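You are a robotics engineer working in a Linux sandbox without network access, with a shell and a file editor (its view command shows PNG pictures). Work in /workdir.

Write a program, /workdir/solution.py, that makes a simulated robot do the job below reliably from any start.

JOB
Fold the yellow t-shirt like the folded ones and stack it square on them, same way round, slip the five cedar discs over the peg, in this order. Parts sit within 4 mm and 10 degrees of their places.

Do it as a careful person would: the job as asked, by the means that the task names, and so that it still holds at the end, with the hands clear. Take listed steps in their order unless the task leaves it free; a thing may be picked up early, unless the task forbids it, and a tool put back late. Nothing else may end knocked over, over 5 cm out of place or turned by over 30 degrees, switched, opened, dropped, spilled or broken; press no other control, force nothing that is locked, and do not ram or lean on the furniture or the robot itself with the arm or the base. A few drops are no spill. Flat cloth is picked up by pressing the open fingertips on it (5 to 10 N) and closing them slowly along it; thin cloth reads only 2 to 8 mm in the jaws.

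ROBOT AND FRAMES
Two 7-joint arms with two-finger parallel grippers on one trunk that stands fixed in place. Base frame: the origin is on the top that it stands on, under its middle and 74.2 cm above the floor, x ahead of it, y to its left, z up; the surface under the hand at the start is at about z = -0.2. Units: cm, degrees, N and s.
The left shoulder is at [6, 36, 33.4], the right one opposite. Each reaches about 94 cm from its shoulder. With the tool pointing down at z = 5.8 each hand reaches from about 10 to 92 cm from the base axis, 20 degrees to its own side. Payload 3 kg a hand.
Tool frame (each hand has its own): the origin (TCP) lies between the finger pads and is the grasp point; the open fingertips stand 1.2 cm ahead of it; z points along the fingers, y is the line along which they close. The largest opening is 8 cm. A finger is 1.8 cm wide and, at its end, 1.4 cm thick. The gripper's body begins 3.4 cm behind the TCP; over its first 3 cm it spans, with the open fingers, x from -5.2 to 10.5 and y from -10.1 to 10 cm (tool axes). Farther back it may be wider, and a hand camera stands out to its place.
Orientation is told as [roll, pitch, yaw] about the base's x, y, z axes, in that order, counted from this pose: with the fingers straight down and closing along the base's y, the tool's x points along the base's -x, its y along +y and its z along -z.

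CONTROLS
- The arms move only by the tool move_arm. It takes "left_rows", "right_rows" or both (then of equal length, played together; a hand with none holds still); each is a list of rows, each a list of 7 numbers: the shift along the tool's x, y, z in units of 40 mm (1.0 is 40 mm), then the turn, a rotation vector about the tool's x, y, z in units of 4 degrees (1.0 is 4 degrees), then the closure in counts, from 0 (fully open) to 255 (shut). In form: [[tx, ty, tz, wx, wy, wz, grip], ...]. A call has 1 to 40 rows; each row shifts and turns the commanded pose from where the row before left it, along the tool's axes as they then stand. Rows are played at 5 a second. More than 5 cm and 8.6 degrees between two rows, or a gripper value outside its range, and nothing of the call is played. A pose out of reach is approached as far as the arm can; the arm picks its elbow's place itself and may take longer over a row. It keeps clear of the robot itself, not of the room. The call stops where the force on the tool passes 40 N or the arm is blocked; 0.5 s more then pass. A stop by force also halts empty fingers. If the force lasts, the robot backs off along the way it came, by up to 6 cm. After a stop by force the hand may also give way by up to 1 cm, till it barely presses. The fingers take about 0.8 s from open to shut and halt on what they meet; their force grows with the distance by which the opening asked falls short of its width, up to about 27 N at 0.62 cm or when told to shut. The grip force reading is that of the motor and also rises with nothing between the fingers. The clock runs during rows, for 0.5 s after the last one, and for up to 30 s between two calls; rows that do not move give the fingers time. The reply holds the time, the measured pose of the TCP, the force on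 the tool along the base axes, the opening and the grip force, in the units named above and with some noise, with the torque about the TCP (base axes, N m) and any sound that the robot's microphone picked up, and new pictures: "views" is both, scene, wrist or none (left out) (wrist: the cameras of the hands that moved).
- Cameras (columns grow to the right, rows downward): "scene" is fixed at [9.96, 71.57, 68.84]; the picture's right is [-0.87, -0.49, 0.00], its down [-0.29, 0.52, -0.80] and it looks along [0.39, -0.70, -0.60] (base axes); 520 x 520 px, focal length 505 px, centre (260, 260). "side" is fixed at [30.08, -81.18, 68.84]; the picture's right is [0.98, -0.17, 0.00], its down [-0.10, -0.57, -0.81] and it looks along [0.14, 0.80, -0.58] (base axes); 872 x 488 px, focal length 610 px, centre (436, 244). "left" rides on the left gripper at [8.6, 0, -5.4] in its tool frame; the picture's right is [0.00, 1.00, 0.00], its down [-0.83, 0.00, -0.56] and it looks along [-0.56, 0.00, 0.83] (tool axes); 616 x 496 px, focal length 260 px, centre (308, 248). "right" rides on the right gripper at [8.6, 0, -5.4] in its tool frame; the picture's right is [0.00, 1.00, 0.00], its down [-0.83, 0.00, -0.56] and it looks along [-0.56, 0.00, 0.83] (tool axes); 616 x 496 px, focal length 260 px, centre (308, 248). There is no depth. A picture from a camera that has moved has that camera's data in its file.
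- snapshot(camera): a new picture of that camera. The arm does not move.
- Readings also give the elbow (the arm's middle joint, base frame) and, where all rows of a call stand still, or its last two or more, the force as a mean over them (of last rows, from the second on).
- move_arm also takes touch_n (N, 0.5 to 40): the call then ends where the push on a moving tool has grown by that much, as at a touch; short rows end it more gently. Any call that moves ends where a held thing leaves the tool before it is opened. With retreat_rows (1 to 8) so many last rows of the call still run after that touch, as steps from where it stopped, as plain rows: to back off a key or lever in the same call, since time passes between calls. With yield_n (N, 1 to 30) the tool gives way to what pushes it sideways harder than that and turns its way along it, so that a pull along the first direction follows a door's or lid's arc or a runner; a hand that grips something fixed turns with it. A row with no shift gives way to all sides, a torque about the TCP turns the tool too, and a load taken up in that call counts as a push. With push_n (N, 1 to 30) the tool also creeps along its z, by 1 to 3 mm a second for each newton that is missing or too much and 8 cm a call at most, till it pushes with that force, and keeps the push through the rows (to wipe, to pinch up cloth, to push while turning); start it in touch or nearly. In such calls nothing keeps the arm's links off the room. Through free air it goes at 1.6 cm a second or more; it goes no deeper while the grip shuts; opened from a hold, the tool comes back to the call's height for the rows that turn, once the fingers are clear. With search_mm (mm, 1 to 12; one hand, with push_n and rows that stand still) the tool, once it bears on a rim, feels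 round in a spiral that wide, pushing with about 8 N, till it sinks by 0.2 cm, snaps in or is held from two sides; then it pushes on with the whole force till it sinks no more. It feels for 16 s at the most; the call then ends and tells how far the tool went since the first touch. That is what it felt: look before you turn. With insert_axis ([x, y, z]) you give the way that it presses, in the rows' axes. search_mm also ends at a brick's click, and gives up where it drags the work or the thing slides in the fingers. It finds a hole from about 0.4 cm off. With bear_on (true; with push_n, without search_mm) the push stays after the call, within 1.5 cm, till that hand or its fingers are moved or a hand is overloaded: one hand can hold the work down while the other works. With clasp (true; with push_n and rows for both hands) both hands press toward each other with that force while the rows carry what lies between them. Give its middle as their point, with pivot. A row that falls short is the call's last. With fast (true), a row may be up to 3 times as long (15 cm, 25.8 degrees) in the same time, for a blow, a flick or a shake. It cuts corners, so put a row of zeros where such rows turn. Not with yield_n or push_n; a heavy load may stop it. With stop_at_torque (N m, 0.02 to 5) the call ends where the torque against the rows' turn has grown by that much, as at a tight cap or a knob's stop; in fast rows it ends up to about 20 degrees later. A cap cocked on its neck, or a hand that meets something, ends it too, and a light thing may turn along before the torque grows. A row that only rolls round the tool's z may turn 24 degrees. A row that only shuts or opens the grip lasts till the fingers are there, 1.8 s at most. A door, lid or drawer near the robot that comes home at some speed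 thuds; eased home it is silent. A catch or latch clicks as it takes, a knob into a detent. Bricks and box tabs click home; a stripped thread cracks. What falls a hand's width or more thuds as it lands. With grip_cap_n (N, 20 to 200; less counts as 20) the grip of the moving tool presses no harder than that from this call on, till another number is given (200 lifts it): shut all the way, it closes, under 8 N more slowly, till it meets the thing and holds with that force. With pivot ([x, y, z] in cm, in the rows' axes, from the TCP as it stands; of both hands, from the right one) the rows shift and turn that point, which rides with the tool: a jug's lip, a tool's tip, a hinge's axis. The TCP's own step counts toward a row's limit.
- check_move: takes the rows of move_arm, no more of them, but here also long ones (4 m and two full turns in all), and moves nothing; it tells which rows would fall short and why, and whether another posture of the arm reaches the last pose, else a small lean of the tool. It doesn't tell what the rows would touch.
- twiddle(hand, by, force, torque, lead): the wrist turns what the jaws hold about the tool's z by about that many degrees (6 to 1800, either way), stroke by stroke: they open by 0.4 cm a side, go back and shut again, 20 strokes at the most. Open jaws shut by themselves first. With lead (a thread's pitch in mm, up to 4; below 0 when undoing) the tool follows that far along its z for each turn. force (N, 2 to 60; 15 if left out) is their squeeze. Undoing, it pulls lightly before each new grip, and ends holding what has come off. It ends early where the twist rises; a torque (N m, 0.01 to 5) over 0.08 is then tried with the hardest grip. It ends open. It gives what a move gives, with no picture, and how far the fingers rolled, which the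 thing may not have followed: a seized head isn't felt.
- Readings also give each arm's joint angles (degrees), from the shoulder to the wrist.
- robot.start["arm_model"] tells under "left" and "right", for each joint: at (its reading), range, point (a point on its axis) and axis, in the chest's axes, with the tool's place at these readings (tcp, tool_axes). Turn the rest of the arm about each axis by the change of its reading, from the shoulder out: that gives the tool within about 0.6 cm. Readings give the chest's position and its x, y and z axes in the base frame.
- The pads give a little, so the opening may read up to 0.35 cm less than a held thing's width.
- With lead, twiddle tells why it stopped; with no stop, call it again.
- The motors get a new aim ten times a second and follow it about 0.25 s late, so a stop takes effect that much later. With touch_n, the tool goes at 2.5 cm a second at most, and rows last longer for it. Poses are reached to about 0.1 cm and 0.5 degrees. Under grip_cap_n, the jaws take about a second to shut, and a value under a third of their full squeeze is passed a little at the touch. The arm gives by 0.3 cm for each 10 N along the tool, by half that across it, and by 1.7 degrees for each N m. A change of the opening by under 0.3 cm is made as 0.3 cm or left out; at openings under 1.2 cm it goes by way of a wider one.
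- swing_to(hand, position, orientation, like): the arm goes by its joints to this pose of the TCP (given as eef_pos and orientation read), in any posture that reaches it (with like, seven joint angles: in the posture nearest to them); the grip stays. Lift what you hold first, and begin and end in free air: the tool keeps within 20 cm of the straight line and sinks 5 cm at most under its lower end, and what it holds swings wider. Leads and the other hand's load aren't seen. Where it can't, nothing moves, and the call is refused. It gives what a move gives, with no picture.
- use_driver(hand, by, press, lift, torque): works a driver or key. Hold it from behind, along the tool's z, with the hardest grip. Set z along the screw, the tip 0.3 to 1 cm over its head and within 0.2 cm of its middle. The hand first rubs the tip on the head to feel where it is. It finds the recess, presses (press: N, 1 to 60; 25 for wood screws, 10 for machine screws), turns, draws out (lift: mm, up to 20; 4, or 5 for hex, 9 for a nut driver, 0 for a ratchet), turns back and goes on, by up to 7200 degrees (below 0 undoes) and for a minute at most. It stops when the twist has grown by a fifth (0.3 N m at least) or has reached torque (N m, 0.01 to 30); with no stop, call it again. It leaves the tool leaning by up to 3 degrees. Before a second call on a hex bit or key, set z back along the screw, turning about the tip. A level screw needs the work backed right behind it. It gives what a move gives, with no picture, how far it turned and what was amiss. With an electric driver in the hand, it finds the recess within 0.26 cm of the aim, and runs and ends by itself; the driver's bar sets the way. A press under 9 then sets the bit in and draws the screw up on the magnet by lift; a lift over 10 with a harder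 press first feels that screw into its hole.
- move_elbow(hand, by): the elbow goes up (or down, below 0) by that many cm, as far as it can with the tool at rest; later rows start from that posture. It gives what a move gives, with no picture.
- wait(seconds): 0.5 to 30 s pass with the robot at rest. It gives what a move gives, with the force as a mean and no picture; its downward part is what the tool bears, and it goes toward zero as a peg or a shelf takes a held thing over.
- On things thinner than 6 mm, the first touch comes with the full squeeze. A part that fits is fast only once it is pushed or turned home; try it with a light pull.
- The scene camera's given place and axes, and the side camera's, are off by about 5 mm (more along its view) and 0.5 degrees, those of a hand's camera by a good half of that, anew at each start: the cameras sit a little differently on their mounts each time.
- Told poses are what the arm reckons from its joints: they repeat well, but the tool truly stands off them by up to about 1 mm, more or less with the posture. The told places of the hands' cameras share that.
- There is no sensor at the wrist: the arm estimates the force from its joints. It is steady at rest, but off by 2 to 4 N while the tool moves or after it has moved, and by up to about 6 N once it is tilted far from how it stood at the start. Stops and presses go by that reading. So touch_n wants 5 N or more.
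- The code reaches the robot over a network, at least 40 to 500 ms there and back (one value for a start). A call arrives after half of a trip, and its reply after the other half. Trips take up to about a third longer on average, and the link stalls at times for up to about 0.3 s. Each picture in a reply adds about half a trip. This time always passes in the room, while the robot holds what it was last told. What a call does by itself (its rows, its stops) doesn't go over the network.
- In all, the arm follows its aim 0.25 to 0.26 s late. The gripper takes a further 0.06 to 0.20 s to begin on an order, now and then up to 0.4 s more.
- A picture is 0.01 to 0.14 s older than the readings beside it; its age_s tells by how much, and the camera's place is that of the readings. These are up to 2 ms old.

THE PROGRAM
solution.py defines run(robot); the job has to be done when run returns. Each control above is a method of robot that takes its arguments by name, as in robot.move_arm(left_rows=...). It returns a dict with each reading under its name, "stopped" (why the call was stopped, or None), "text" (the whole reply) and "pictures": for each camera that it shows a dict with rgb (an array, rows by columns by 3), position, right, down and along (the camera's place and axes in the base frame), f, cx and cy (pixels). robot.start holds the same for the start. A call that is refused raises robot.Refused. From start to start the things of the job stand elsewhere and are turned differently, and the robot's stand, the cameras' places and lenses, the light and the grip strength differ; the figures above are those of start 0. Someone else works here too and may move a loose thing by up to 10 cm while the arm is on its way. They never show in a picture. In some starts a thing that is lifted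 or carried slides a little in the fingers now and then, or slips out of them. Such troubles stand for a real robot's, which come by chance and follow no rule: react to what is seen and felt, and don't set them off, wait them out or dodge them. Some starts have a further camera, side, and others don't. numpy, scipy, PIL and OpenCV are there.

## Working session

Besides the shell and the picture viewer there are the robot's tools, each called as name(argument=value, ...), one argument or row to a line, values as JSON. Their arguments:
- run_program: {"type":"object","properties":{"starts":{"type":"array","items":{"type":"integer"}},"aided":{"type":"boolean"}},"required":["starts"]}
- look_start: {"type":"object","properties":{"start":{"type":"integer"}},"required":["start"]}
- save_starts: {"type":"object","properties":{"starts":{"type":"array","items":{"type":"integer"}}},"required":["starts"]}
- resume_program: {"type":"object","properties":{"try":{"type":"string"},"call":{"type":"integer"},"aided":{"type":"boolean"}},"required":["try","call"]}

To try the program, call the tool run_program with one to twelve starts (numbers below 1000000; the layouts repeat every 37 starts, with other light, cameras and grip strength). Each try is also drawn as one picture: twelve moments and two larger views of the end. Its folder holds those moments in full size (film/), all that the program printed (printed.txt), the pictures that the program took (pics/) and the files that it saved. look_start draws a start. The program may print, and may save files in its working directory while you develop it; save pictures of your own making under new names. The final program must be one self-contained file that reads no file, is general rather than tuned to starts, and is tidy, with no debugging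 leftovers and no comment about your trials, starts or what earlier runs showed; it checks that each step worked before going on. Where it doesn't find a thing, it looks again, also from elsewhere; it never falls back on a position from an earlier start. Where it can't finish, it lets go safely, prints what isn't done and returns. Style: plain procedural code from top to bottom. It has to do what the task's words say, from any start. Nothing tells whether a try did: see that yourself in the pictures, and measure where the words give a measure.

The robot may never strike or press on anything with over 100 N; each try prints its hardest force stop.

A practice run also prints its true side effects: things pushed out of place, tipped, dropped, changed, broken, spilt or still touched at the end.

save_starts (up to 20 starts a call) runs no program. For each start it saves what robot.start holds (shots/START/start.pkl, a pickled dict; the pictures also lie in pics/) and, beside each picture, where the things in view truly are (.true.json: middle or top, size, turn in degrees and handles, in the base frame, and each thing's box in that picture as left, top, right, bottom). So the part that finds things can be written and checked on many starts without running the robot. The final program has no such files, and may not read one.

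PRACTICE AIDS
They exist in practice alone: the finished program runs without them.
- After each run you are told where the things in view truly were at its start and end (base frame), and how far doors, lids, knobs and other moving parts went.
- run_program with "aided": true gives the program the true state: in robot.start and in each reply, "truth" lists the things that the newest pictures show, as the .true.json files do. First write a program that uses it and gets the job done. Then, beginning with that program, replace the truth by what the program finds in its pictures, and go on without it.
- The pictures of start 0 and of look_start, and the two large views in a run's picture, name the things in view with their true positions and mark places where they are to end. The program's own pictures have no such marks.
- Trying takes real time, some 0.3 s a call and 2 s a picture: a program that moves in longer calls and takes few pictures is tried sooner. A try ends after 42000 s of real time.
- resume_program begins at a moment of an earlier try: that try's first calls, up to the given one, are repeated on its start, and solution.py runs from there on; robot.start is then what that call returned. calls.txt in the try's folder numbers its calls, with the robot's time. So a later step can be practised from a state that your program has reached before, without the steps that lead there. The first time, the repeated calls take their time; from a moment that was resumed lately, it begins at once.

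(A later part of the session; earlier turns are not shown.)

View /workdir/view/f45.jpg

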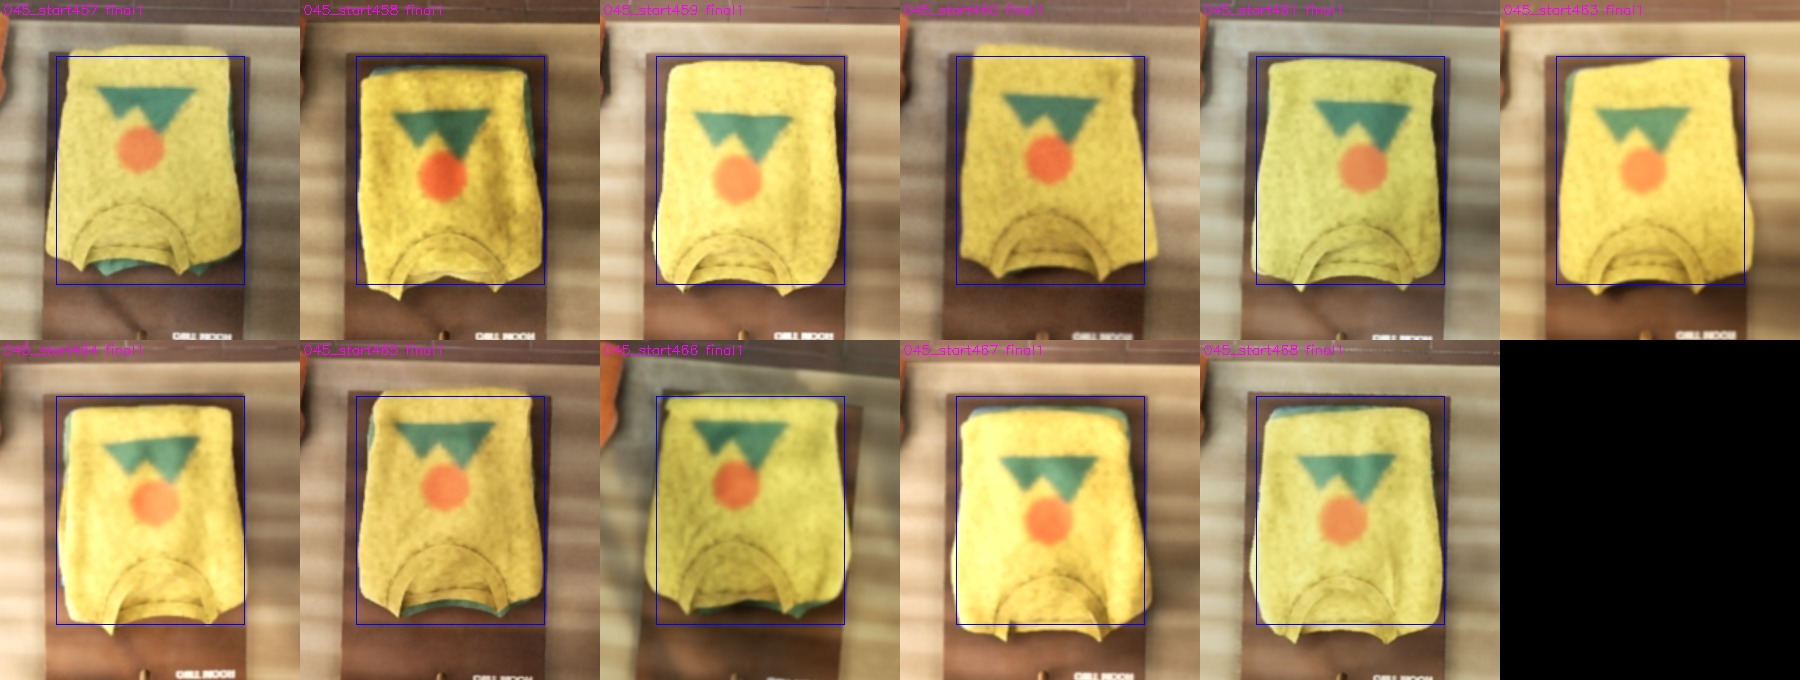

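```bash
cd /workdir; cat src/1_base.py
```

```text
"""Fold the yellow t-shirt, stack it on the folded ones, then slip the five cedar discs over the peg.

Units are cm, degrees and N, in the base frame. A hand's pose is [x, y, z, yaw, lean_x, lean_y]:
the lean tells which way, and by how many degrees, the wrist stands off from straight above the fingers.
"""
import itertools

import cv2
import numpy as np
from scipy import ndimage, optimize
from scipy.spatial.transform import Rotation

# The robot.
HANDS = ("left", "right")
OTHER = {"left": "right", "right": "left"}
SHOULDER = {"left": np.array([6.0, 36.0, 33.4]), "right": np.array([6.0, -36.0, 33.4])}
MID_YAW = {"left": -45.0, "right": 45.0}
DOWN = np.diag([-1.0, 1.0, -1.0])
CAMERA = np.array([8.6, 0.0, -5.4])
TIP = 1.2
HULL = np.array([(10.3, 2.3, -4.4), (10.3, -2.3, -4.4), (6, 0, -3.4), (3, 10, -3.4), (3, -10, -3.4), (-3, 10, -3.4),
                 (-3, -10, -3.4), (0, 5, -3.4), (0, -5, -3.4), (-5.2, 0, -3.4)])
# Its fixed parts as upright cylinders: x, y, radius, foot, top.
POSTS = [(-1, 0, 2.5, 0, 120), (0, 0, 4.5, 0, 12), (5, 36, 10, 0, 60), (5, -36, 10, 0, 60),
         (6, 36, 13, 27, 40), (6, -36, 13, 27, 40)]
POLE_LEAN = 0.08
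# An arm's joints: link length, offset and twist (Denavit-Hartenberg), angle at the reading 0, and the readings' range.
JOINTS = np.array([(0, 0, 0, 0, -164, 164), (0, 0, -90, 0, -99, 99), (0, 31.6, 90, 0, -164, 164), (8.25, 0, 90, 0, 40, 174),
                   (-8.25, 38.4, -90, 0, -164, 164), (0, 0, 90, 180, -33, 179), (8.8, 20.7, 90, 180, -209, 119)])
# An elbow that is bent more than this makes the hand press unsteadily.
STEADY_ELBOW = 163
SENSE = {"left": np.array([-1, 1, -1, -1, -1, -1, -1]), "right": np.array([1, 1, 1, -1, 1, -1, 1])}
# An arm's shape as balls: link, x, y, z, radius. The first eight are its foot and upper arm.
BALLS = np.array([(0, 0, 0, -28, 10), (0, 0, 0, -20, 7), (0, 0, 0, -12, 6.5), (0, 0, -7, 0, 6.4), (1, 0, 0, 7, 6.7), (1, 0, 0, 0, 6),
                  (1, 0, -10, 2, 6), (1, 0, -17, 0, 5.7), (2, 0, 0, -8, 6), (2, 8.25, 5.5, 0, 5.5), (3, 0, 0, 5.5, 5.5),
                  (3, -8.25, 8, 0, 5.8), (4, 0, 0, -23, 5.6), (4, 0, 5, -17, 4.3), (4, 0, 8.5, -10, 3.9), (4, 0, 8, 0, 5.2),
                  (4, 0, 0, 0, 5), (5, 8.8, 3.5, 0, 4.6), (5, 8.8, -2, 0, 4.6), (6, 0, 0, -12.7, 4.6), (6, 0, 7.3, -6.2, 4.3),
                  (6, 0, -7.3, -6.2, 4.3), (6, 0, 0, -7, 3.6), (6, 8.4, 0, -6, 3.7), (6, 0, 0, -1, 2.8)])

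# The flat shirt: u runs across from its middle line, v from the hem to the collar.
HALF_SHIRT = np.array([[0, 0], [15.9, 0], [15.9, 25], [18.5, 22.5], [24.7, 29], [13.3, 37], [6.2, 40.3],
                       [5.3, 41.6], [3.5, 39.9], [0, 39.5]])
SHIRT = np.vstack([HALF_SHIRT, HALF_SHIRT[::-1] * [-1, 1]])
SHIRT_LENGTH, DOT = HALF_SHIRT[:, 1].max(), np.array([0.0, 30.0])
HEM, SLEEVE, SEAM = HALF_SHIRT[[1, 4, 5]]
# The two-handed holds that open a shirt out, from the last one back to the first.
STEPS = ("crease", "edge", "diagonal", "sleeves")
PINCH_Z, LAY_Z, CLEAR_Z = 1.8, 2.8, 17.0
# The wider a pinch, the more layers it takes: a corner, both the front and the back, or those and the flaps under them.
CORNER_PINCH, CREASE_PINCH, WIDE_PINCH = 3.3, 4.5, 7.0
LEAST_GAP = {CORNER_PINCH: 0.08, CREASE_PINCH: 0.27, WIDE_PINCH: 0.54}
# The strip is made this much narrower than the pile, as its shoulders spread when it hangs doubled.
SPREAD = 1.8
# The knit is taut between two hands once it is drawn out by this much.
STRETCH = 1.7
PILE_TOP, NEAT = 4.8, 2.5
# A style tells for each hand: how far the elbow is swung; the wrist's outward lean at the pinch, at the top of the lay and
# at its end; its forward lean at the top and at the end; its twist at the pinch, and how that changes on the way up.
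# The rows are: usual, least, most, and the scale of the cost.
STYLE = np.tile([(0, 15, 15, 15, 0, 0, 0, 0), (-90, -22, -40, -22, -40, -32, -85, -60),
                 (90, 20, 45, 20, 40, 12, 85, 60), (50, 20, 30, 20, 30, 10, 40, 30)], 2)
# A lay on the table ends with this much more forward lean, and the one on the pile has this much more outward lean.
BOW, TUCK = 17, 8
MOVE_COST = 40

# The cedar discs.
DISCS, DISC_RADIUS, DISC_HEIGHT = 5, 1.8, 1.6
BOARD_TOP, PEG_TOP = 0.8, 9.6

# Maps of the table are indexed [x, y], with PX cells a centimetre.
PX = 5
MAP_CORNER = np.array([-15.0, -110.0])
CELLS = MAP_CORNER + np.indices((115 * PX, 185 * PX)).transpose(1, 2, 0) / PX

# The robot, its last readings, and what has been found out about the table.
world = {}


# ---------------------------------------------------------------- geometry

def unit(angle):
    return np.stack([np.cos(np.radians(angle)), np.sin(np.radians(angle))], -1)


def heading(v):
    return np.degrees(np.arctan2(v[..., 1], v[..., 0]))


def length(v):
    return np.linalg.norm(v, axis=-1)


def wrap(angle):
    return (angle + 180) % 360 - 180


def frame_at(origin, angle):
    """A plane frame is three rows: its origin and its two axes."""
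    return np.array([origin, unit(angle), unit(angle + 90)])


def out_of(frame, points):
    points = np.asarray(points, float)
    return (frame[..., :1, :] if points.ndim > 1 else frame[..., 0, :]) + points @ frame[..., 1:, :]


def into(frame, points):
    return (points - frame[0]) @ frame[1:].T


def grid_of(xs, ys):
    return np.stack(np.meshgrid(xs, ys, indexing="ij"), -1)


def resample(polygon, step):
    closed = np.vstack([polygon, polygon[:1]])
    walked = np.r_[0, np.cumsum(length(np.diff(closed, axis=0)))]
    return np.stack([np.interp(np.arange(0, walked[-1], step), walked, c) for c in closed.T], 1)


def sample(grid, points):
    cells = (np.asarray(points, float)[..., :2] - MAP_CORNER) * PX
    return ndimage.map_coordinates(grid, cells.reshape(-1, 2).T, order=1, mode="nearest").reshape(cells.shape[:-1])


def depth_in(mask):
    """The distance to a region's rim: above zero inside it, below zero outside."""
    inside, outside = (cv2.distanceTransform(m.astype(np.uint8), cv2.DIST_L2, 0) for m in (mask, ~mask))
    return np.clip(np.where(mask, inside - 0.5, 0.5 - outside) / PX, -200, 200)


def region(polygon):
    corners = np.round((polygon - MAP_CORNER)[:, ::-1] * PX * 16).astype(np.int32)
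    return cv2.fillPoly(np.zeros(CELLS.shape[:2], np.uint8), [corners], 1, shift=4) > 0


# ---------------------------------------------------------------- the arms

def place(hand, xy, z, yaw, lean=(0, 0)):
    """A pose, or many, with the yaw counted within the wrist's range."""
    xy, lean = np.asarray(xy, float), np.asarray(lean, float)
    mid = heading(xy[..., :2] - SHOULDER[hand][:2]) + MID_YAW[hand]
    return np.stack(np.broadcast_arrays(xy[..., 0], xy[..., 1], z, mid + wrap(yaw - mid), lean[..., 0], lean[..., 1]), -1)


def raised(q, by):
    return q + np.array([0, 0, by, 0, 0, 0])


def backed(q, by):
    """A pose drawn back along its fingers."""
    return q - np.r_[by * tool_axes(q)[:, 2], 0, 0, 0]


def tool_axes(q):
    rows = q.reshape(-1, 6)
    lean = Rotation.from_rotvec(rows[:, [5, 4, 3]] * [-1, 1, 0], degrees=True).as_matrix()
    yaw = Rotation.from_rotvec(rows[:, [5, 4, 3]] * [0, 0, 1], degrees=True).as_matrix()
    return (lean @ yaw @ DOWN).reshape(q.shape[:-1] + (3, 3))


def reading(hand, name):
    return world["reply"][hand + "_" + name]


def measured_axes(hand):
    return Rotation.from_euler("xyz", reading(hand, "orientation"), degrees=True).as_matrix() @ DOWN


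def pose(hand):
    axes, position = measured_axes(hand), reading(hand, "eef_pos")
    lean = unit(heading(-axes[:, 2])) * np.degrees(np.arccos(np.clip(-axes[2, 2], -1, 1)))
    upright = Rotation.from_rotvec([lean[1], -lean[0], 0], degrees=True).as_matrix() @ axes
    return place(hand, position, position[2], heading(-upright[:, 0]), lean)


def is_at(hand, q):
    off = pose(hand) - q
    return length(off[:3]) < 1.2 and length(wrap(off[3:])) < 6


def is_near(hand, q):
    return length(pose(hand) - q) < 9


def rest_pose(hand):
    return place(hand, (40, 52) if hand == "left" else (30, -66), 34, -30 if hand == "left" else 30)


def clear_of_work(hand):
    """A hand's pose, lifted over all that is on the table."""
    return raised(pose(hand), max(0, world["table_z"] + CLEAR_Z - pose(hand)[2]))


def clearance(q, points, gap):
    """How far points keep from the fingers, the palm and the camera of a hand at these poses."""
    local = (points - q[..., None, :3]) @ tool_axes(q)
    local[..., 1] = abs(local[..., 1])
    boxes = np.array([[(-0.9, gap / 2, -3.4), (0.9, gap / 2 + 1.7, TIP)], [(-4, 0, -25), (4, 10.1, -3.4)],
                      [(-5.2, 0, -25), (11, 2.5, -3.4)]])
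    return np.min([length(local - np.clip(local, low, high)).min(-1) for low, high in boxes], axis=0)


def hand_room(hand, q):
    """By how many cm poses keep within the wrist's turn and the hand clear of the things on the table."""
    hull = q[..., None, :3] + HULL @ np.swapaxes(tool_axes(q), -1, -2)
    room = [(175 - abs(wrap(q[..., 3] - heading(q[..., :3] - SHOULDER[hand]) - MID_YAW[hand]))) / 4,
            2 + 3 * (hull[..., 2].min(-1) - world["table_z"] - 0.6)]
    for depth, top in world["obstacles"].values():
        room.append(2 * np.maximum(-sample(depth, hull), hull[..., 2] - world["table_z"] - top).min(-1))
    if "peg" in world:
        room.append(2 * clearance(q, world["peg"] - np.outer([0, 2.5, 5, 7.5], (0, 0, 1)), 6) - 3)
    return np.min(room, axis=0)


def leeway(hand, q):
    """By how many cm poses keep within the arm's reach and clear of the robot and the things on the table."""
    axes = tool_axes(q)
    along = axes[..., 2]
    stem = q[..., :3] - 20.7 * along
    outward = (stem - SHOULDER[hand]) * [1, 1, 0]
    offset = outward - along * np.sum(outward * along, -1, keepdims=True)
    wrist = stem - 8.8 * offset / length(offset)[..., None]
    span = length(wrist - SHOULDER[hand])
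    twist = abs(wrap(q[..., 3] - heading(outward) - MID_YAW[hand]))
    room = [70.5 - span, span - 22.5, length(outward) - 21, (158 - twist) / 4, hand_room(hand, q)]
    hull = q[..., None, :3] + HULL @ np.swapaxes(axes, -1, -2)
    for x, y, radius, foot, top in POSTS:
        parts = [(hull, 1.0), (stem[..., None, :], 5.0)] + [(wrist[..., None, :], 8.0)] * int(y != SHOULDER[hand][1])
        for points, thick in parts:
            over = abs(points[..., 2] - (foot + top) / 2) - (top - foot) / 2
            room.append(np.maximum(np.hypot(points[..., 0] - x, points[..., 1] - y) - radius, over).min(-1) - thick)
    return np.min(room, axis=0)


def links(hand, joints):
    """The origin and the three axes of each of an arm's links. The last is the tool."""
    turns = unit(joints * SENSE[hand] + JOINTS[:, 3])[..., None]
    origin, (x, y, z) = SHOULDER[hand], np.eye(3)
    frames = np.empty(joints.shape + (4, 3))
    for i, ((reach, offset), (cos, sin)) in enumerate(zip(JOINTS[:, :2], unit(JOINTS[:, 2]))):
        y, z = cos * y + sin * z, cos * z - sin * y
        origin = origin + reach * x + offset * z
        x, y = turns[..., i, 0, :] * x + turns[..., i, 1, :] * y, turns[..., i, 0, :] * y - turns[..., i, 1, :] * x
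        for row, vector in enumerate((origin, x, y, z)):
            frames[..., i, row, :] = vector
    return frames


def postures(hand, joints, path):
    """An arm's joints along a path of poses. Like the robot, it turns them as little as it can at each step."""
    goals, found = tool_axes(path), []
    for i in range(path.shape[-2]):
        for _ in range(3 if i else 10):
            frames = links(hand, joints)
            points, axes = frames[..., 0, :], frames[..., 3, :] * SENSE[hand][:, None]
            rates = np.concatenate([np.cross(axes, points[..., 6:, :] - points) / 40, axes], -1)
            miss = np.concatenate([(path[..., i, :3] - points[..., 6, :]) / 40,
                                   np.cross(frames[..., 6, 1:, :], goals[..., i, :, :], axisb=-2).sum(-2) / 2], -1)
            step = np.degrees(rates @ np.linalg.solve(np.swapaxes(rates, -1, -2) @ rates + 0.002 * np.eye(6), miss[..., None]))[..., 0]
            joints = joints + step * 40 / np.maximum(40, length(step))[..., None]
        found.append(joints)
    return np.stack(found, -2)


def upright(hand, q, swung=0.0):
    """Joints from which an arm comes to a pose with its elbow upright, or swung aside."""
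    sense, azimuth = SENSE[hand][0], heading(q[..., :3] - 20 * tool_axes(q)[..., 2] - SHOULDER[hand])
    return np.stack(np.broadcast_arrays(sense * azimuth - swung, 15, swung, 110, 0, 55, sense * (azimuth - q[..., 3])), -1)


def posture_at(hand, q, swung):
    return postures(hand, upright(hand, q, swung), q[None])[0]


def balls_of(hand, joints):
    middles = out_of(links(hand, joints)[..., BALLS[:, 0].astype(int), :, :], BALLS[:, None, 1:4])[..., 0, :]
    return np.concatenate([middles, 0 * middles[..., :1] + BALLS[:, 4:]], -1)


def gap_between(a, b):
    """The least gap between two sets of balls (x, y, z, radius)."""
    squares = length(a[..., :3])[..., None] ** 2 + length(b[..., None, :, :3]) ** 2 - 2 * a[..., :3] @ np.swapaxes(b[..., :3], -1, -2)
    return (np.sqrt(abs(squares)) - a[..., 3:] - b[..., None, :, 3]).min((-1, -2))


def cramped(room):
    """A fault that grows as a room falls below 3 cm, and steeply near 0."""
    return sum(slope * np.maximum(0, start - room) for start, slope in ((3, 0.5), (1.3, 2.5), (0.2, 6)))


def rehearse(paths, starts):
    """Go through the hands' paths in thought. Gives faults for joint limits, reach and collisions."""
    rooms, arms = [], []
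    for hand, path in paths.items():
        joints = postures(hand, starts[hand], path)
        arms.append(balls_of(hand, joints))
        x, y, z, radius = np.moveaxis(arms[-1], -1, 0)
        rooms += [np.minimum((joints - JOINTS[:, 4]) / 5, (JOINTS[:, 5] - joints) / (5, 4, 5, 2, 5, 5, 5)).min(-1),
                  3.2 - 2 * length(arms[-1][..., -1, :3] + tool_axes(path)[..., 2] - path[..., :3]),
                  (np.hypot(x + POLE_LEAN * z, y) - radius - np.interp(z, (6, 14), (6, 4.2))).min(-1),
                  gap_between(arms[-1][..., :8, :], arms[-1][..., 13:, :]) - 2.5,
                  np.where(path[..., 2] < world["table_z"] + PINCH_Z + 0.3, (STEADY_ELBOW - joints[..., 3]) / 6, 3),
                  hand_room(hand, path) + 0.5]
    if len(arms) == 2:
        rooms.append(gap_between(*arms) - 1.5)
    return cramped(np.concatenate(np.broadcast_arrays(*rooms), -1))


# ---------------------------------------------------------------- moving

def counts(gap):
    return float(np.clip(255 * (1 - gap / 8), 0, 255))


def play(rows, **options):
    world["reply"] = world["robot"].move_arm(**{hand + "_rows": r for hand, r in rows.items()}, **options)
    return not world["reply"]["stopped"]


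def rows_through(hand, path):
    position, axes, rows = np.array(reading(hand, "eef_pos")), measured_axes(hand), []
    for q, turned in zip(path, tool_axes(path)):
        step = np.r_[axes.T @ (q[:3] - position), Rotation.from_matrix(axes.T @ turned).as_rotvec(degrees=True)]
        rows.append([*map(float, step / 4), counts(world["gap"][hand])])
        position, axes = q[:3], turned
    return rows


def follow(paths, **options):
    """Play a row for each pose of the hands' paths. True if the hands arrived."""
    for first in range(0, max(map(len, paths.values())), 40):
        parts = {hand: path[first:first + 40] for hand, path in paths.items()}
        rows = {hand: rows_through(hand, part) for hand, part in parts.items()}
        stride = max(max(length(row[:3]) / 1.22, length(row[3:6]) / 2.1) for r in rows.values() for row in r)
        if stride > 3 or not play(rows, **options, **({"fast": True} if stride > 1 else {})):
            return False
        if not all(is_at(hand, part[-1]) for hand, part in parts.items()):
            return False
    return True


def go(*stops, speed=22.0, turn=38.0, gap=None, **options):
    """Move through stops, each a dict of a pose for every moving hand. True if the hands arrived.

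    Where an arm falls short on the way, it cuts that corner."""
    ways = {hand: np.array([pose(hand)] + [stop[hand] for stop in stops]) for hand in stops[0]}
    if gap is not None:
        world["gap"].update(dict.fromkeys(ways, gap))
    steps = np.diff(list(ways.values()), axis=1)
    seconds = np.maximum(length(steps[..., :3]) / speed, length(steps[..., 3:]) / turn).max(0)
    due = np.r_[0, np.cumsum(5 * seconds + 1e-6)]
    ticks = np.linspace(0, due[-1], int(np.ceil(due[-1])) + 1)[1:]
    paths = {hand: np.stack([np.interp(ticks, due, c) for c in way.T], 1) for hand, way in ways.items()}
    for _ in range(3):
        if follow(paths, **options):
            return True
        off = sum(length((path - pose(hand)) / (1, 1, 1, 2, 2, 2)) for hand, path in paths.items())
        if world["reply"]["stopped"] or len(off) == 1:
            break
        paths = {hand: path[min(np.argmin(off) + 2, len(off) - 1):] for hand, path in paths.items()}
    return False


def swing_straight(hand, q, joints):
    robot = world["robot"]
    try:
        world["reply"] = robot.swing_to(
            hand=hand, position=q[:3].tolist(), like=joints.tolist(),
            orientation=Rotation.from_matrix(tool_axes(q) @ DOWN).as_euler("xyz", degrees=True).tolist())
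    except robot.Refused:
        return False
    return is_at(hand, q)


def swing(hand, q, swung=0.0):
    """Lift a hand and bring it to a pose by the arm's joints, with the elbow upright or swung aside. True if it arrived.

    Where the direct way is barred, it swings to where it has more room and goes straight on from there."""
    if not is_at(hand, clear_of_work(hand)):
        go({hand: clear_of_work(hand)})
    roomy = np.array([44, 0.7 * SHOULDER[hand][1], 30])
    way = np.linspace(q, np.r_[roomy, q[3:]], 9)
    joints = postures(hand, upright(hand, q, swung), way)
    if swing_straight(hand, q, joints[0]):
        return True
    go({hand: np.r_[0.75 * pose(hand)[:3] + 0.25 * roomy, pose(hand)[3:]]})
    return any(swing_straight(hand, way[i], joints[i]) for i in (0, 2, 4, 8)) and go({hand: q}, speed=15)


def bring(stop, swung=(0, 0)):
    """Lift the hands and swing them to these poses, in the order that keeps the arms farthest apart. True if they came near.

    Where one arm bars the other's way all the same, it goes back and lets that one go first."""
    if not all(is_at(hand, clear_of_work(hand)) for hand in stop):
        go({hand: clear_of_work(hand) for hand in stop})
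    swung, order = dict(zip(HANDS, swung)), list(stop)
    joints = {hand: posture_at(hand, q, swung[hand]) for hand, q in stop.items()}
    if len(stop) == 2:
        left, right = (balls_of(hand, np.linspace(reading(hand, "joint angles"), joints[hand], 16)) for hand in HANDS)
        left_first, right_first = (min(gap_between(left[1:], right[i]).min(), gap_between(right[1:], left[-1 - i]).min()) for i in (0, -1))
        order = HANDS if left_first > right_first else HANDS[::-1]
    for hand in [hand for hand in order if not (is_at(hand, stop[hand]) or swing_straight(hand, stop[hand], joints[hand]))]:
        other = OTHER[hand]
        swing(hand, stop[hand], swung[hand])
        if other in stop and not is_near(hand, stop[hand]) and is_near(other, stop[other]) and swing(other, rest_pose(other)):
            swing(hand, stop[hand], swung[hand])
            swing(other, stop[other], swung[other])
    return all(is_near(hand, q) for hand, q in stop.items())


def touch_down(hand, q):
    """Lower a hand slowly toward a pose until it touches. True if it touched."""
    go({hand: q}, speed=1.0, touch_n=6)
    return bool(world["reply"]["stopped"])


def grip(hands, gaps, **options):
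    world["gap"].update(dict.fromkeys(hands, gaps[-1]))
    return play(dict.fromkeys(hands, [[0, 0, 0, 0, 0, 0, counts(gap)] for gap in gaps]), **options)


def let_go(hands, gap):
    """Open the fingers and draw them back."""
    grip(hands, [gap])
    return go({hand: backed(pose(hand), 7) for hand in hands})
```

```bash
cd /workdir; cat src/2_vision.py; head -c 5000 runs/045_start462/log.txt
```

```text
# ---------------------------------------------------------------- seeing

def eye_pose(hand, spot, height, yaw, tilt=0.0):
    """The pose with the hand's camera over a spot, looking down, or by tilt degrees ahead."""
    q = place(hand, spot, world["table_z"] + height, yaw, unit(yaw) * (34.2 - tilt))
    q[..., :3] -= tool_axes(q) @ CAMERA
    return q


def picture(hand):
    return world["robot"].snapshot(camera=hand)["pictures"][hand]


def seen_at(pic, points):
    """The colours that a hand's picture shows at these points, and whether it sees them past its open fingers."""
    rays = points - pic["position"]
    ahead = np.maximum(rays @ np.asarray(pic["along"]), 1e-3)
    right, down = rays @ np.asarray(pic["right"]) / ahead, rays @ np.asarray(pic["down"]) / ahead
    col, row = pic["cx"] + pic["f"] * right - 0.5, pic["cy"] + pic["f"] * down - 0.5
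    smooth = cv2.GaussianBlur(pic["rgb"].astype(np.float32), (0, 0), 0.7)
    rgb = cv2.remap(smooth, col.astype(np.float32), row.astype(np.float32), cv2.INTER_LINEAR) + 4
    seen = (col > 1) & (col < smooth.shape[1] - 2) & (row > 1) & (down < 0.7) & ((down < 0.26) | (abs(right) < 0.3))
    return rgb, seen


def top_view(pic, height):
    return seen_at(pic, np.dstack([CELLS, np.full(CELLS.shape[:2], world["table_z"] + height)]))


def redness(rgb):
    return (rgb[..., 0] - rgb[..., 1]) / np.maximum(rgb[..., 0], rgb[..., 1])


def yellowness(rgb):
    return 1 - rgb[..., 2] / rgb[..., 1] - 1.3 * abs(redness(rgb))


def tidied(mask, operation, size):
    kernel = cv2.getStructuringElement(cv2.MORPH_ELLIPSE, (int(size * PX) | 1,) * 2)
    return cv2.morphologyEx(mask.astype(np.uint8), operation, kernel) > 0


def largest(mask):
    labels, count = ndimage.label(mask)
    return labels == 1 + np.argmax(np.bincount(labels.ravel())[1:]) if count else mask


def area(mask):
    return mask.sum() / PX ** 2


def outline_of(mask):
    contours = cv2.findContours(mask.astype(np.uint8), cv2.RETR_EXTERNAL, cv2.CHAIN_APPROX_NONE)[0]
    return resample(MAP_CORNER + max(contours, key=len)[:, 0, ::-1] / PX, 0.7)


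def box_of(outline, angle):
    """The rectangle that an outline follows best, as a frame (x within 45 degrees of angle) and its size."""
    angles = angle + np.arange(-45, 45, 0.5)
    spans = [np.percentile(outline @ unit(angles + turn).T, [7, 93], axis=0) for turn in (0, 90)]
    best = np.argmin(np.diff(spans[0], axis=0) * np.diff(spans[1], axis=0))
    frame = frame_at((0, 0), angles[best])
    low, high = into(frame, outline).min(0), into(frame, outline).max(0)
    return frame_at(out_of(frame, (low + high) / 2), angles[best]), high - low


def find_pile(pic):
    """The top folded shirt: a frame whose x runs from its collar to its fold, and its size."""
    rgb, seen = top_view(pic, 4.2)
    green = -redness(rgb)
    bright = seen & (rgb[..., 1] > 0.4 * np.percentile(rgb[..., 1][seen], 80)) & (rgb[..., 1] > 0.9 * rgb[..., 2])
    level = (np.percentile(green[bright], 40) + np.sort(green[bright])[-150 * PX ** 2:].min()) / 2
    labels = ndimage.label(tidied(bright & (green > level), cv2.MORPH_OPEN, 0.8))[0]
    patches = 1 + np.flatnonzero(np.bincount(labels.ravel())[1:] > 200 * PX ** 2)
    for label in sorted(patches, key=lambda patch: -green[labels == patch].mean()):
        mask = ndimage.binary_fill_holes(labels == label)
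        frame, size = box_of(outline_of(mask), 0)
        if size[0] < size[1]:
            frame, size = box_of(outline_of(mask), heading(frame[2]))
        if size[0] < 30 and area(mask) > 0.7 * size.prod():
            along = into(frame, CELLS[mask])[:, 0]
            if np.sum(along > size[0] / 2 - 2) < np.sum(along < 2 - size[0] / 2):
                frame = frame_at(frame[0], heading(-frame[1]))
            return {"frame": frame, "size": size, "mask": mask, "level": level, "whole": seen[tidied(mask, cv2.MORPH_DILATE, 2)].all()}
    return None


def find_shirt(pic, height=0.5):
    """The yellow shirt as seen from above, with the place of the red dot of its print if that shows."""
    rgb, seen = top_view(pic, height)
    yellow = yellowness(rgb)
    lit = seen & (world["on_table"] > -4) & (rgb[..., 1] > 25)
    if area(lit) < 150:
        return None
    cloth = np.sort(yellow[lit])[-100 * PX ** 2]
    if cloth < max(np.percentile(yellow[lit], 30), 0) + 0.22:
        return None
    wood = np.median(yellow[lit & (yellow < cloth - 0.2)]).clip(0)
    mask = tidied(lit & (yellow > (cloth + wood) / 2), cv2.MORPH_OPEN, 0.6)
    tint = redness(rgb) - np.median(redness(rgb)[lit])
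    printed = tidied(mask, cv2.MORPH_DILATE, 5) & lit & (abs(tint) > 0.15) & (world["free"] > 1) & (rgb.max(-1) > 50)
    printed &= (tint < 0) | (rgb[..., 0] > 0.7 * np.median(rgb[..., 0][lit]))
    mask = ndimage.binary_fill_holes(largest(tidied(mask | tidied(printed, cv2.MORPH_OPEN, 0.6), cv2.MORPH_CLOSE, 1.4)))
    if area(mask) < 100:
        return None
    red = (redness(rgb) - np.median(redness(rgb)[mask])) * (mask & (rgb[..., 0] > 0.75 * np.median(rgb[..., 0][mask])))
    labels = ndimage.label(tidied(red > max(0.14, red.max() / 2), cv2.MORPH_OPEN, 1.2))[0]
    dot = (labels > 0) & (labels == labels.flat[np.argmax(cv2.blur(red - yellow, (2 * PX, 2 * PX)) + 9 * (labels > 0))])
    return {"mask": mask, "depth": depth_in(mask), "outline": outline_of(mask), "rgb": rgb,
            "dot": CELLS[dot].mean(0) if area(dot) > 3 else None,
            "whole": seen[tidied(mask, cv2.MORPH_DILATE, 1)].all()}


def flap_edge(shirt, frame, low, high):
    """How dark the darkest thin line in a rectangle of the plain cloth is. Over 1, it is taken for the edge of a flap."""
    rgb, mask = shirt["rgb"], shirt["mask"]
    tint = redness(rgb) - np.median(redness(rgb)[mask])
    printed = mask & (abs(tint) > 0.13) & ((tint < 0) | (rgb[..., 0] > 0.75 * np.median(rgb[..., 0][mask])))
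    plain = (shirt["depth"] > 0.6) & ~tidied(tidied(printed, cv2.MORPH_OPEN, 1), cv2.MORPH_DILATE, 1.2)
    shade = np.where(plain, np.log(rgb).mean(-1), np.nan)
    strokes = np.array([out_of(frame_at((0, 0), angle), grid_of(np.linspace(-2, 2, 7), (-0.5, 0, 0.5))) for angle in range(0, 180, 15)])
    middles = out_of(frame, grid_of(*np.linspace(low, high, 50).T))
    darkness = np.median(sample(shade, middles[:, :, None, None, None] + strokes) @ (0.5, -1, 0.5), -1)
    grain = np.nanmedian(abs(shade[3:] - shade[:-3]))
    return np.nan_to_num(darkness).max() / (2.8 * grain + 0.034)


def ring_of(grid, radius):
    """A map's values on a circle round each cell."""
    return np.array([np.roll(grid, shift, (0, 1)) for shift in np.round(unit(np.arange(0, 360, 30)) * radius * PX).astype(int)])


def peaks_of(score, least):
    peaks = (score == ndimage.maximum_filter(score, 3 * PX)) & (score > least)
    spots = []
    for peak, top in sorted(zip(CELLS[peaks].tolist(), score[peaks]), key=lambda found: -found[1]):
        weights = np.maximum(0, score - top / 2) * (length(CELLS - peak) < 1.2)
        spots.append(np.average(CELLS.reshape(-1, 2), axis=0, weights=weights.ravel()))
    return spots


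def find_peg(pic, near, within):
    """The peg, from a picture taken about straight above it: a spot of pale wood with the brown board all round.

    The board's label can look much the same, so a spot where the peg is expected counts before all others."""
    rgb, seen = top_view(pic, near[2] - world["table_z"])
    pale = np.log(cv2.GaussianBlur(np.maximum(2 * rgb[..., 1] - rgb[..., 2], 4), (0, 0), 0.15 * PX))
    score = (pale - ring_of(pale, 1.6).max(0)) * (seen & (rgb[..., 2] < 0.85 * rgb[..., 0]))
    for radius in (2, within):
        spots = peaks_of(score * (length(CELLS - near[:2]) < radius), 0.2)
        if spots:
            return np.r_[spots[0], near[2]]
    return None


def find_discs(pic, height=2.2, on_rim=False):
    """The middles of orange rings whose tops are at about this height over the table, or of any small orange spots."""
    rgb, seen = top_view(pic, height)
    orange = cv2.GaussianBlur(rgb[..., 0] - rgb[..., 1], (0, 0), 0.12 * PX) * seen
    ring, around = np.sort(ring_of(orange, 1.2), axis=0), np.sort(ring_of(orange, DISC_RADIUS + 0.9), axis=0)
    score = np.minimum(ring[1] - orange, 1.3 * (ring[1] - around[6])) / (abs(ring[6]) + 15)
    if on_rim:
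        spot = cv2.GaussianBlur(orange, (0, 0), 0.8 * PX)
        score = 1.25 * (spot - around[10]) / (abs(spot) + 15) * ring_of(seen, 3).all(0)
    return peaks_of(score * (world["on_table"] > 0), 0.25)


def find_edge(pic, middle, angle, reach):
    """The table's edge that lies toward angle from a spot: its outward normal and its offset along that."""
    best = (-np.inf, None, None)
    offsets = np.arange(8, 60, 0.5)
    for normal in angle + np.arange(-8, 8.1, 1):
        points = out_of(frame_at(middle, normal), grid_of(offsets, np.arange(-reach, reach)))
        rgb, seen = seen_at(pic, np.dstack([points, np.full(points.shape[:2], world["table_z"])]))
        wood = np.minimum(yellowness(rgb), 0.15) + 0.1 * np.log(rgb[..., 1])
        drop = np.where(seen[:-3] & seen[3:], np.clip(wood[:-3] - wood[3:], -0.3, 0.3), 0).mean(1)
        drop = ndimage.gaussian_filter1d(drop, 1)
        if drop.max() > best[0]:
            best = (drop.max(), unit(normal), middle @ unit(normal) + offsets[np.argmax(drop)] + 0.75)
    return best[1:]


def map_table(pics):
    """Note where the table ends, which part of it is bare, and the middle of the room for folding."""
    pile = world["pile"]["frame"]
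    far, far_at = find_edge(pics["right"], out_of(pile, (-5, -40)), heading(pile[1]), 22)
    side, side_at = find_edge(pics["right"], out_of(pile, (-8, -40)), heading(far) - 90, 20)
    world["on_table"] = np.minimum(far_at - CELLS @ far, side_at - CELLS @ side).astype(np.float32)
    world["work"] = frame_at(np.linalg.solve([far, side], [far_at - 20, (side_at + pile[0] @ side + 10) / 2]), heading(far))
    views = {hand: top_view(pic, 0.5) for hand, pic in pics.items()}
    nearer = length(CELLS - pics["left"]["position"][:2]) < length(CELLS - pics["right"]["position"][:2]) + 20
    things = np.zeros(CELLS.shape[:2], bool)
    for hand, share in (("left", nearer), ("right", ~(nearer & views["left"][1]))):
        rgb, seen = views[hand]
        seen = seen & (world["on_table"] > 1.5)
        things |= seen & share & (redness(rgb) > np.median(redness(rgb)[seen]) + 0.14) & (rgb[..., 0] > 35)
    labels = ndimage.label(tidied(things, cv2.MORPH_OPEN, 1.0))[0]
    things = (labels > 0) & (np.bincount(labels.ravel())[labels] > 25 * PX ** 2)
    stack = tidied(world["pile"]["mask"], cv2.MORPH_DILATE, 1.5)
    bare = ~(things | tidied(stack, cv2.MORPH_DILATE, 3))
    for x, y, radius, foot, top in POSTS:
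        bare &= (CELLS[..., 0] > x + min(radius, 9)) | (abs(CELLS[..., 1] - y) > radius)
    world.update(bare=depth_in(bare), free=np.minimum(depth_in(bare), world["on_table"]))
    world["obstacles"].update(low=(depth_in(things), 3.0), pile=(depth_in(stack) + 1.2, PILE_TOP + 1.5))


def bare_spot(room):
    """A pose of the right hand just over the table, where there is room and both hands reach."""
    room = np.minimum(room, 13) - 0.05 * length(CELLS - world["peg"][:2])
    spots = CELLS[::PX, ::PX][((room > 1) & (CELLS[..., 1] < world["peg"][1]))[::PX, ::PX]]
    poses = {hand: place(hand, spots, world["table_z"] + 3.2, heading(spots - SHOULDER[hand][:2]) + 2 * MID_YAW[hand]) for hand in HANDS}
    return poses["right"][np.argmax(sample(room, spots) + 5 * np.minimum(leeway("right", poses["right"]), 4)
                                    + 0.5 * np.minimum(leeway("left", poses["left"]), 4))]


def feel_table(shirt):
    """Find the table's height with the right hand's fingertips."""
    q = bare_spot(np.minimum(world["free"], -shirt["depth"]))
    look_from({"left": rest_pose("left"), "right": raised(q, 14)})
    if go({"right": q}, gap=3):
        for _ in range(4):
            if touch_down("right", raised(q, -4.5)):
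                grip(["right"], [3] * 5, push_n=9)
            if reading("right", "ft_force")[2] > 5.5:
                world["table_z"] = pose("right")[2] - TIP
                return go({"right": raised(q, 14)})
    return False


def look_from(stop):
    """Bring the hands to these poses and open the fingers out of the cameras' view."""
    bring(stop)
    if any(world["gap"][hand] < 8 for hand in stop):
        grip(stop, [8])


def view_from_above(hand, spot, height, tilt, aside=()):
    """A hand's picture from over a spot. It faces the table's far edge, unless the arm has more room otherwise."""
    poses = eye_pose(hand, spot, height, heading(world["work"][1]) + np.array([0, 30, -30, 60, -60, 90, -90, 130, 180]), tilt)
    look_from({hand: poses[np.argmax(np.minimum(leeway(hand, poses), 3))], **{other: rest_pose(other) for other in aside}})
    return picture(hand)


def survey():
    """Find the pile, the peg, the table's edges and height, and the room to work in."""
    for spot, beside in [((48, 12), (6, 0)), ((55, 28), (8, 3)), ((45, -8), (8, -3)), ((35, 20), (3, 0)), ((60, 5), (7, 0))]:
        look_from({"left": eye_pose("left", spot, 52, 0, 8), "right": eye_pose("right", np.add(spot, (0, -50)), 50, 0, 8)})
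        pile = find_pile(picture("left"))
        if pile is None:
            continue
        ahead = frame_at(pile["frame"][0], wrap(4 * heading(pile["frame"][1])) / 4)
        before_pile = out_of(ahead, np.subtract((-pile["size"][0] / 2, 0), beside))
        look_from({"left": eye_pose("left", before_pile, 48, heading(ahead[1]), 12),
                   "right": eye_pose("right", out_of(ahead, (-2, -46)), 52, heading(ahead[1]), 10)})
        pics = {hand: picture(hand) for hand in HANDS}
        pile, peg = find_pile(pics["left"]), find_peg(pics["left"], np.r_[before_pile, PEG_TOP], 9)
        if pile is None or peg is None or length(pile["frame"][0] - ahead[0]) > 12:
            continue
        world.update(pile=pile, peg=peg)
        map_table(pics)
        shirt = find_shirt(pics["right"]) or look_at_shirt()
        if shirt and feel_table(shirt) and look_at_pile():
            world["peg"][2] = world["table_z"] + PEG_TOP
            map_table(pics)
            return True
    return False


def over_pile():
    return view_from_above("left", world["pile"]["frame"][0], 44, 8, ["right"])


def look_at_pile():
    pile = find_pile(over_pile())
    if pile and pile["whole"]:
        world["pile"] = pile
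    return pile is world["pile"]


def look_at_shirt():
    """See the whole shirt from above with the right hand's camera, from several places if need be."""
    shirt = None
    for spot in out_of(world["work"], [(0, 0), (0, 25), (-12, -15), (10, -10)]):
        if shirt:
            spot = (shirt["outline"].min(0) + shirt["outline"].max(0)) / 2
        shirt = find_shirt(view_from_above("right", spot, 50, 10, ["left"]))
        if shirt and shirt["whole"]:
            break
    return shirt
[  6.5    5]    find_peg [33.69, 13.64, 9.6]
[  6.5    6] look o01 area 304 whole None
[ 15.2   12]    touch True z 2.88 [21.97, -5.98] [-0.1, 1.0, 1.6] 3.03
[ 26.7   23] survey True z 1.66 [52.0, 10.1] -9.5 [20.9, 17.6] work [40.9, -30.5] -9.5 {'centre': None, 'yaw': None} None
[ 32.5   28] look o02 area 284 whole None
[ 32.5  138]    swung r [8, 0, -8, 0, 0, 0, 0]  
[ 63.4  206]    closed [0.2]
[ 63.4  206]    pinch True [('right', 0.2, 33.3, -0.3, 6.0)]
[ 73.3  315]    trail_out None
[ 81.5  321] look o03 area 530 whole None
[ 81.5  323]  MOVE sleeves+1L cost 0 (106>104) run -33  [-1, 15, 13, 14, 3, 0, 3, 2, 5, 15, 15, 18, 0, -2, -4, -2]
[ 81.5  328]    swung r [16, 0, -16, 0, 0, 0, 0]  
[ 99.2  386]    closed [0.0, 0.2]
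[111.4  503]    closed [0.0, 0.0]
[113.7  519]    pinch False [('left', 4.59, 0.1, 0.8, 0.2), ('right', 4.59, 0.0, 0.7, 0.3)]
[115.6  522]    give_up_hold None
[125.4  530] look o04 area 528 whole None
[125.4  530]  MOVE sleeves+1L cost 0 (106>104) run -33  [-1, 15, 13, 14, 2, 0, 3, 2, 4, 15, 15, 17, 0, -2, -3, -1]
[125.4  533]    swung r [11, 0, -11, 0, 0, 0, 0]  
[144.8  637]    closed [0.31, 0.37]
[144.8  637]    pinch True [('left', 0.31, 29.9, -0.8, 6.7), ('right', 0.37, 35.3, -0.5, 7.0)]
[151.1  692]    stretched to 40.4 of 51.6 [[2.6, -4.3, 0.2], [-1.7, 5.3, -0.3]]
[168.7  752] look o05 area 755 whole None
[168.7  752]    fit 0.71 face -1
[168.7  754]  MOVE edge-1L cost 1 (182>95) run -41  [-7, 14, 21, 15, 5, -3, -8, -3, 4, 20, 15, 20, 0, -2, -13, -3]
[185.7  777]    closed [0.0, 0.0]
[193.7  820]    closed [0.0, 0.0]
[201.2  888]    pinch False [('left', 4.59, 0.0, -0.2, 0.1), ('right', 4.59, 0.0, 0.1, 0.9)]
[203.2  902]    give_up_hold None
[214.6  911] look o06 area 757 whole None
[214.6  911]    fit 0.70 face -1
[214.6  913]  MOVE edge-1L cost 4 (184>112) run -42  [-1, 20, 14, 17, -1, -2, -68, 0, -7, 14, 14, 16, -2, -1, -11, -6]
[220.3  919]    swung r [-8, 0, 8, 0, 1, 0, 0]  
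[232.9  956]    closed [0.0, 0.0]
[241.5 1001]    closed [0.0, 0.0]
[243.9 1022]    pinch False [('left', 4.59, 0.1, -0.1, 1.2), ('right', 4.59, 0.0, -0.3, 0.4)]
[245.8 1037]    give_up_hold None
[256.4 1045] look o07 area 761 whole None
[256.4 1045]    fit 0.65 face -1
[256.4 1060]  MOVE diagonal-1R cost 3 (94>100) run -32  [-11, 15, 18, 13, -4, -2, -1, 0, -4, 18, 15, 16, 0, -1, 0, -2]
[283.8 1080]    closed [0.0, 0.0]
[291.8 1114]    closed [0.0, 0.0]
[294.1 1128]    pinch False [('left', 4.59, 0.0, 0.6, 1.4), ('right', 4.59, 0.0, 0.7, 0.6)]
[296.0 1133]    give_up_hold None
[305.6 1141] look o08 area 762 whole None
[305.6 1141]    fit 0.65 face -1
[305.6 1145]  MOVE diagonal-1R cost 2 (98>101) run -32  [3, 15, 15, 11, 7, 0, 7, 4, -1, 18, 15, 17, 0, -1, -1, -2]
[323.9 1160]    closed [0.0, 0.0]
[331.6 1188]    closed [0.0, 0.0]
[334.0 1207]    pinch False [('left', 4.59, 0.1, 0.0, -0.1), ('right', 4.59, 0.1, 0.3, 0.3)]
[335.9 1220]    give_up_hold None
[345.4 1226] look o09 area 761 whole None
[345.4 1227]    fit 0.64 face -1
[345.4 1230]  MOVE sleeves-1R cost 3 (138>114) run -32  [0, 20, 14, 15, -1, 0, -30, 0, -21, 14, 14, 13, -1, 1, -9, -6]
[365.2 1281]    closed [0.0, 0.0]
[373.4 1335]    closed [0.0, 0.0]
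[376.5 1346]    pinch False [('left', 4.59, 0.1, 0.7, 0.8), ('right', 4.59, 0.1, 0.8, 0.7)]
[378.4 1350]    give_up_hold None
[388.9 1357] look o10 area 767 whole None
[388.9 1358]    fit 0.61 face 1
[388.9 1361]  MOVE edge-1L cost 10 (186>97) run -40 Rlim1.3@16 arms1.1@2 [-9, 8, 18, 9, 0, -3, -14, 6, -3, 20, 11, 11, -7, 5, -23, -8]
[406.2 1376]    closed [0.0, 0.0]
[414.8 1421]    closed [0.0, 0.0]
[421.8 1469]    pinch False [('left', 4.62, 0.0, -0.8, 2.3), ('right', 4.59, 0.1, -0.5, 0.2)]
[428.3 1512]    give_up_hold None
[439.2 1521] look o11 area 760 whole None
[439.2 1521]    fit 0.68 face 1
[439.2 1523]  MOVE sleeves+1L cost 4 (146>104) run -33  [-1, 20, 15, 14, 0, 0, -65, 4, -19, 14, 15, 17, 0, -1, -8, -5]
[455.7 1546]    closed [0.0, 0.0]
[463.3 1579]    closed [0.0, 0.0]
[466.3 1593]    pinch False [('left', 4.59, 0.1, 0.8, 1.8), ('right', 4.59, 0.1, 0.4, 0.2)]
[468.2 1602]    give_up_hold None
[478.7 1610] look o12 area 761 whole None
[478.7 1610]    fit 0.68 face -1
[478.7 1611]  MOVE sleeves+1L cost 2 (126>104) run -33  [-2, 20, 15, 16, 0, 0, -36, -1, 11, 20, 15, 18, 0, -2, -1, -3]
[497.8 1673]    closed [0.0, 0.2]
[505.8 1748]    closed [0.0, 0.0]
[508.1 1766]    pinch False [('left', 4.59, 0.0, 0.2, -0.2), ('right', 4.62, 0.0, 0.4, 1.1)]
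[510.1 1783]    give_up_hold None
[520.6 1791] look o13 area 770 whole None
[520.6 1791]    fit 0.70 face -1
[534.1 1802]    closed [0.0]
[542.1 1812]    closed [0.0]
[544.6 1821]    pinch False [('right', 4.59, 0.0, 0.3, 0.6)]
[546.5 1825]    give_up_hold None
[554.3 1831] look o14 area 771 whole None
[554.3 1831]    fit 0.68 face -1
[568.8 1855]    closed [0.0]
[577.0 1885]    closed [0.0]
[579.4 1898]    pinch False [('right', 4.59, 0.1, 0.2, 0.8)]
[581.3 1907]    give_up_hold None
[589.1 1914] look o15 area 771 whole None
[589.1 1914]    fit 0.6
```

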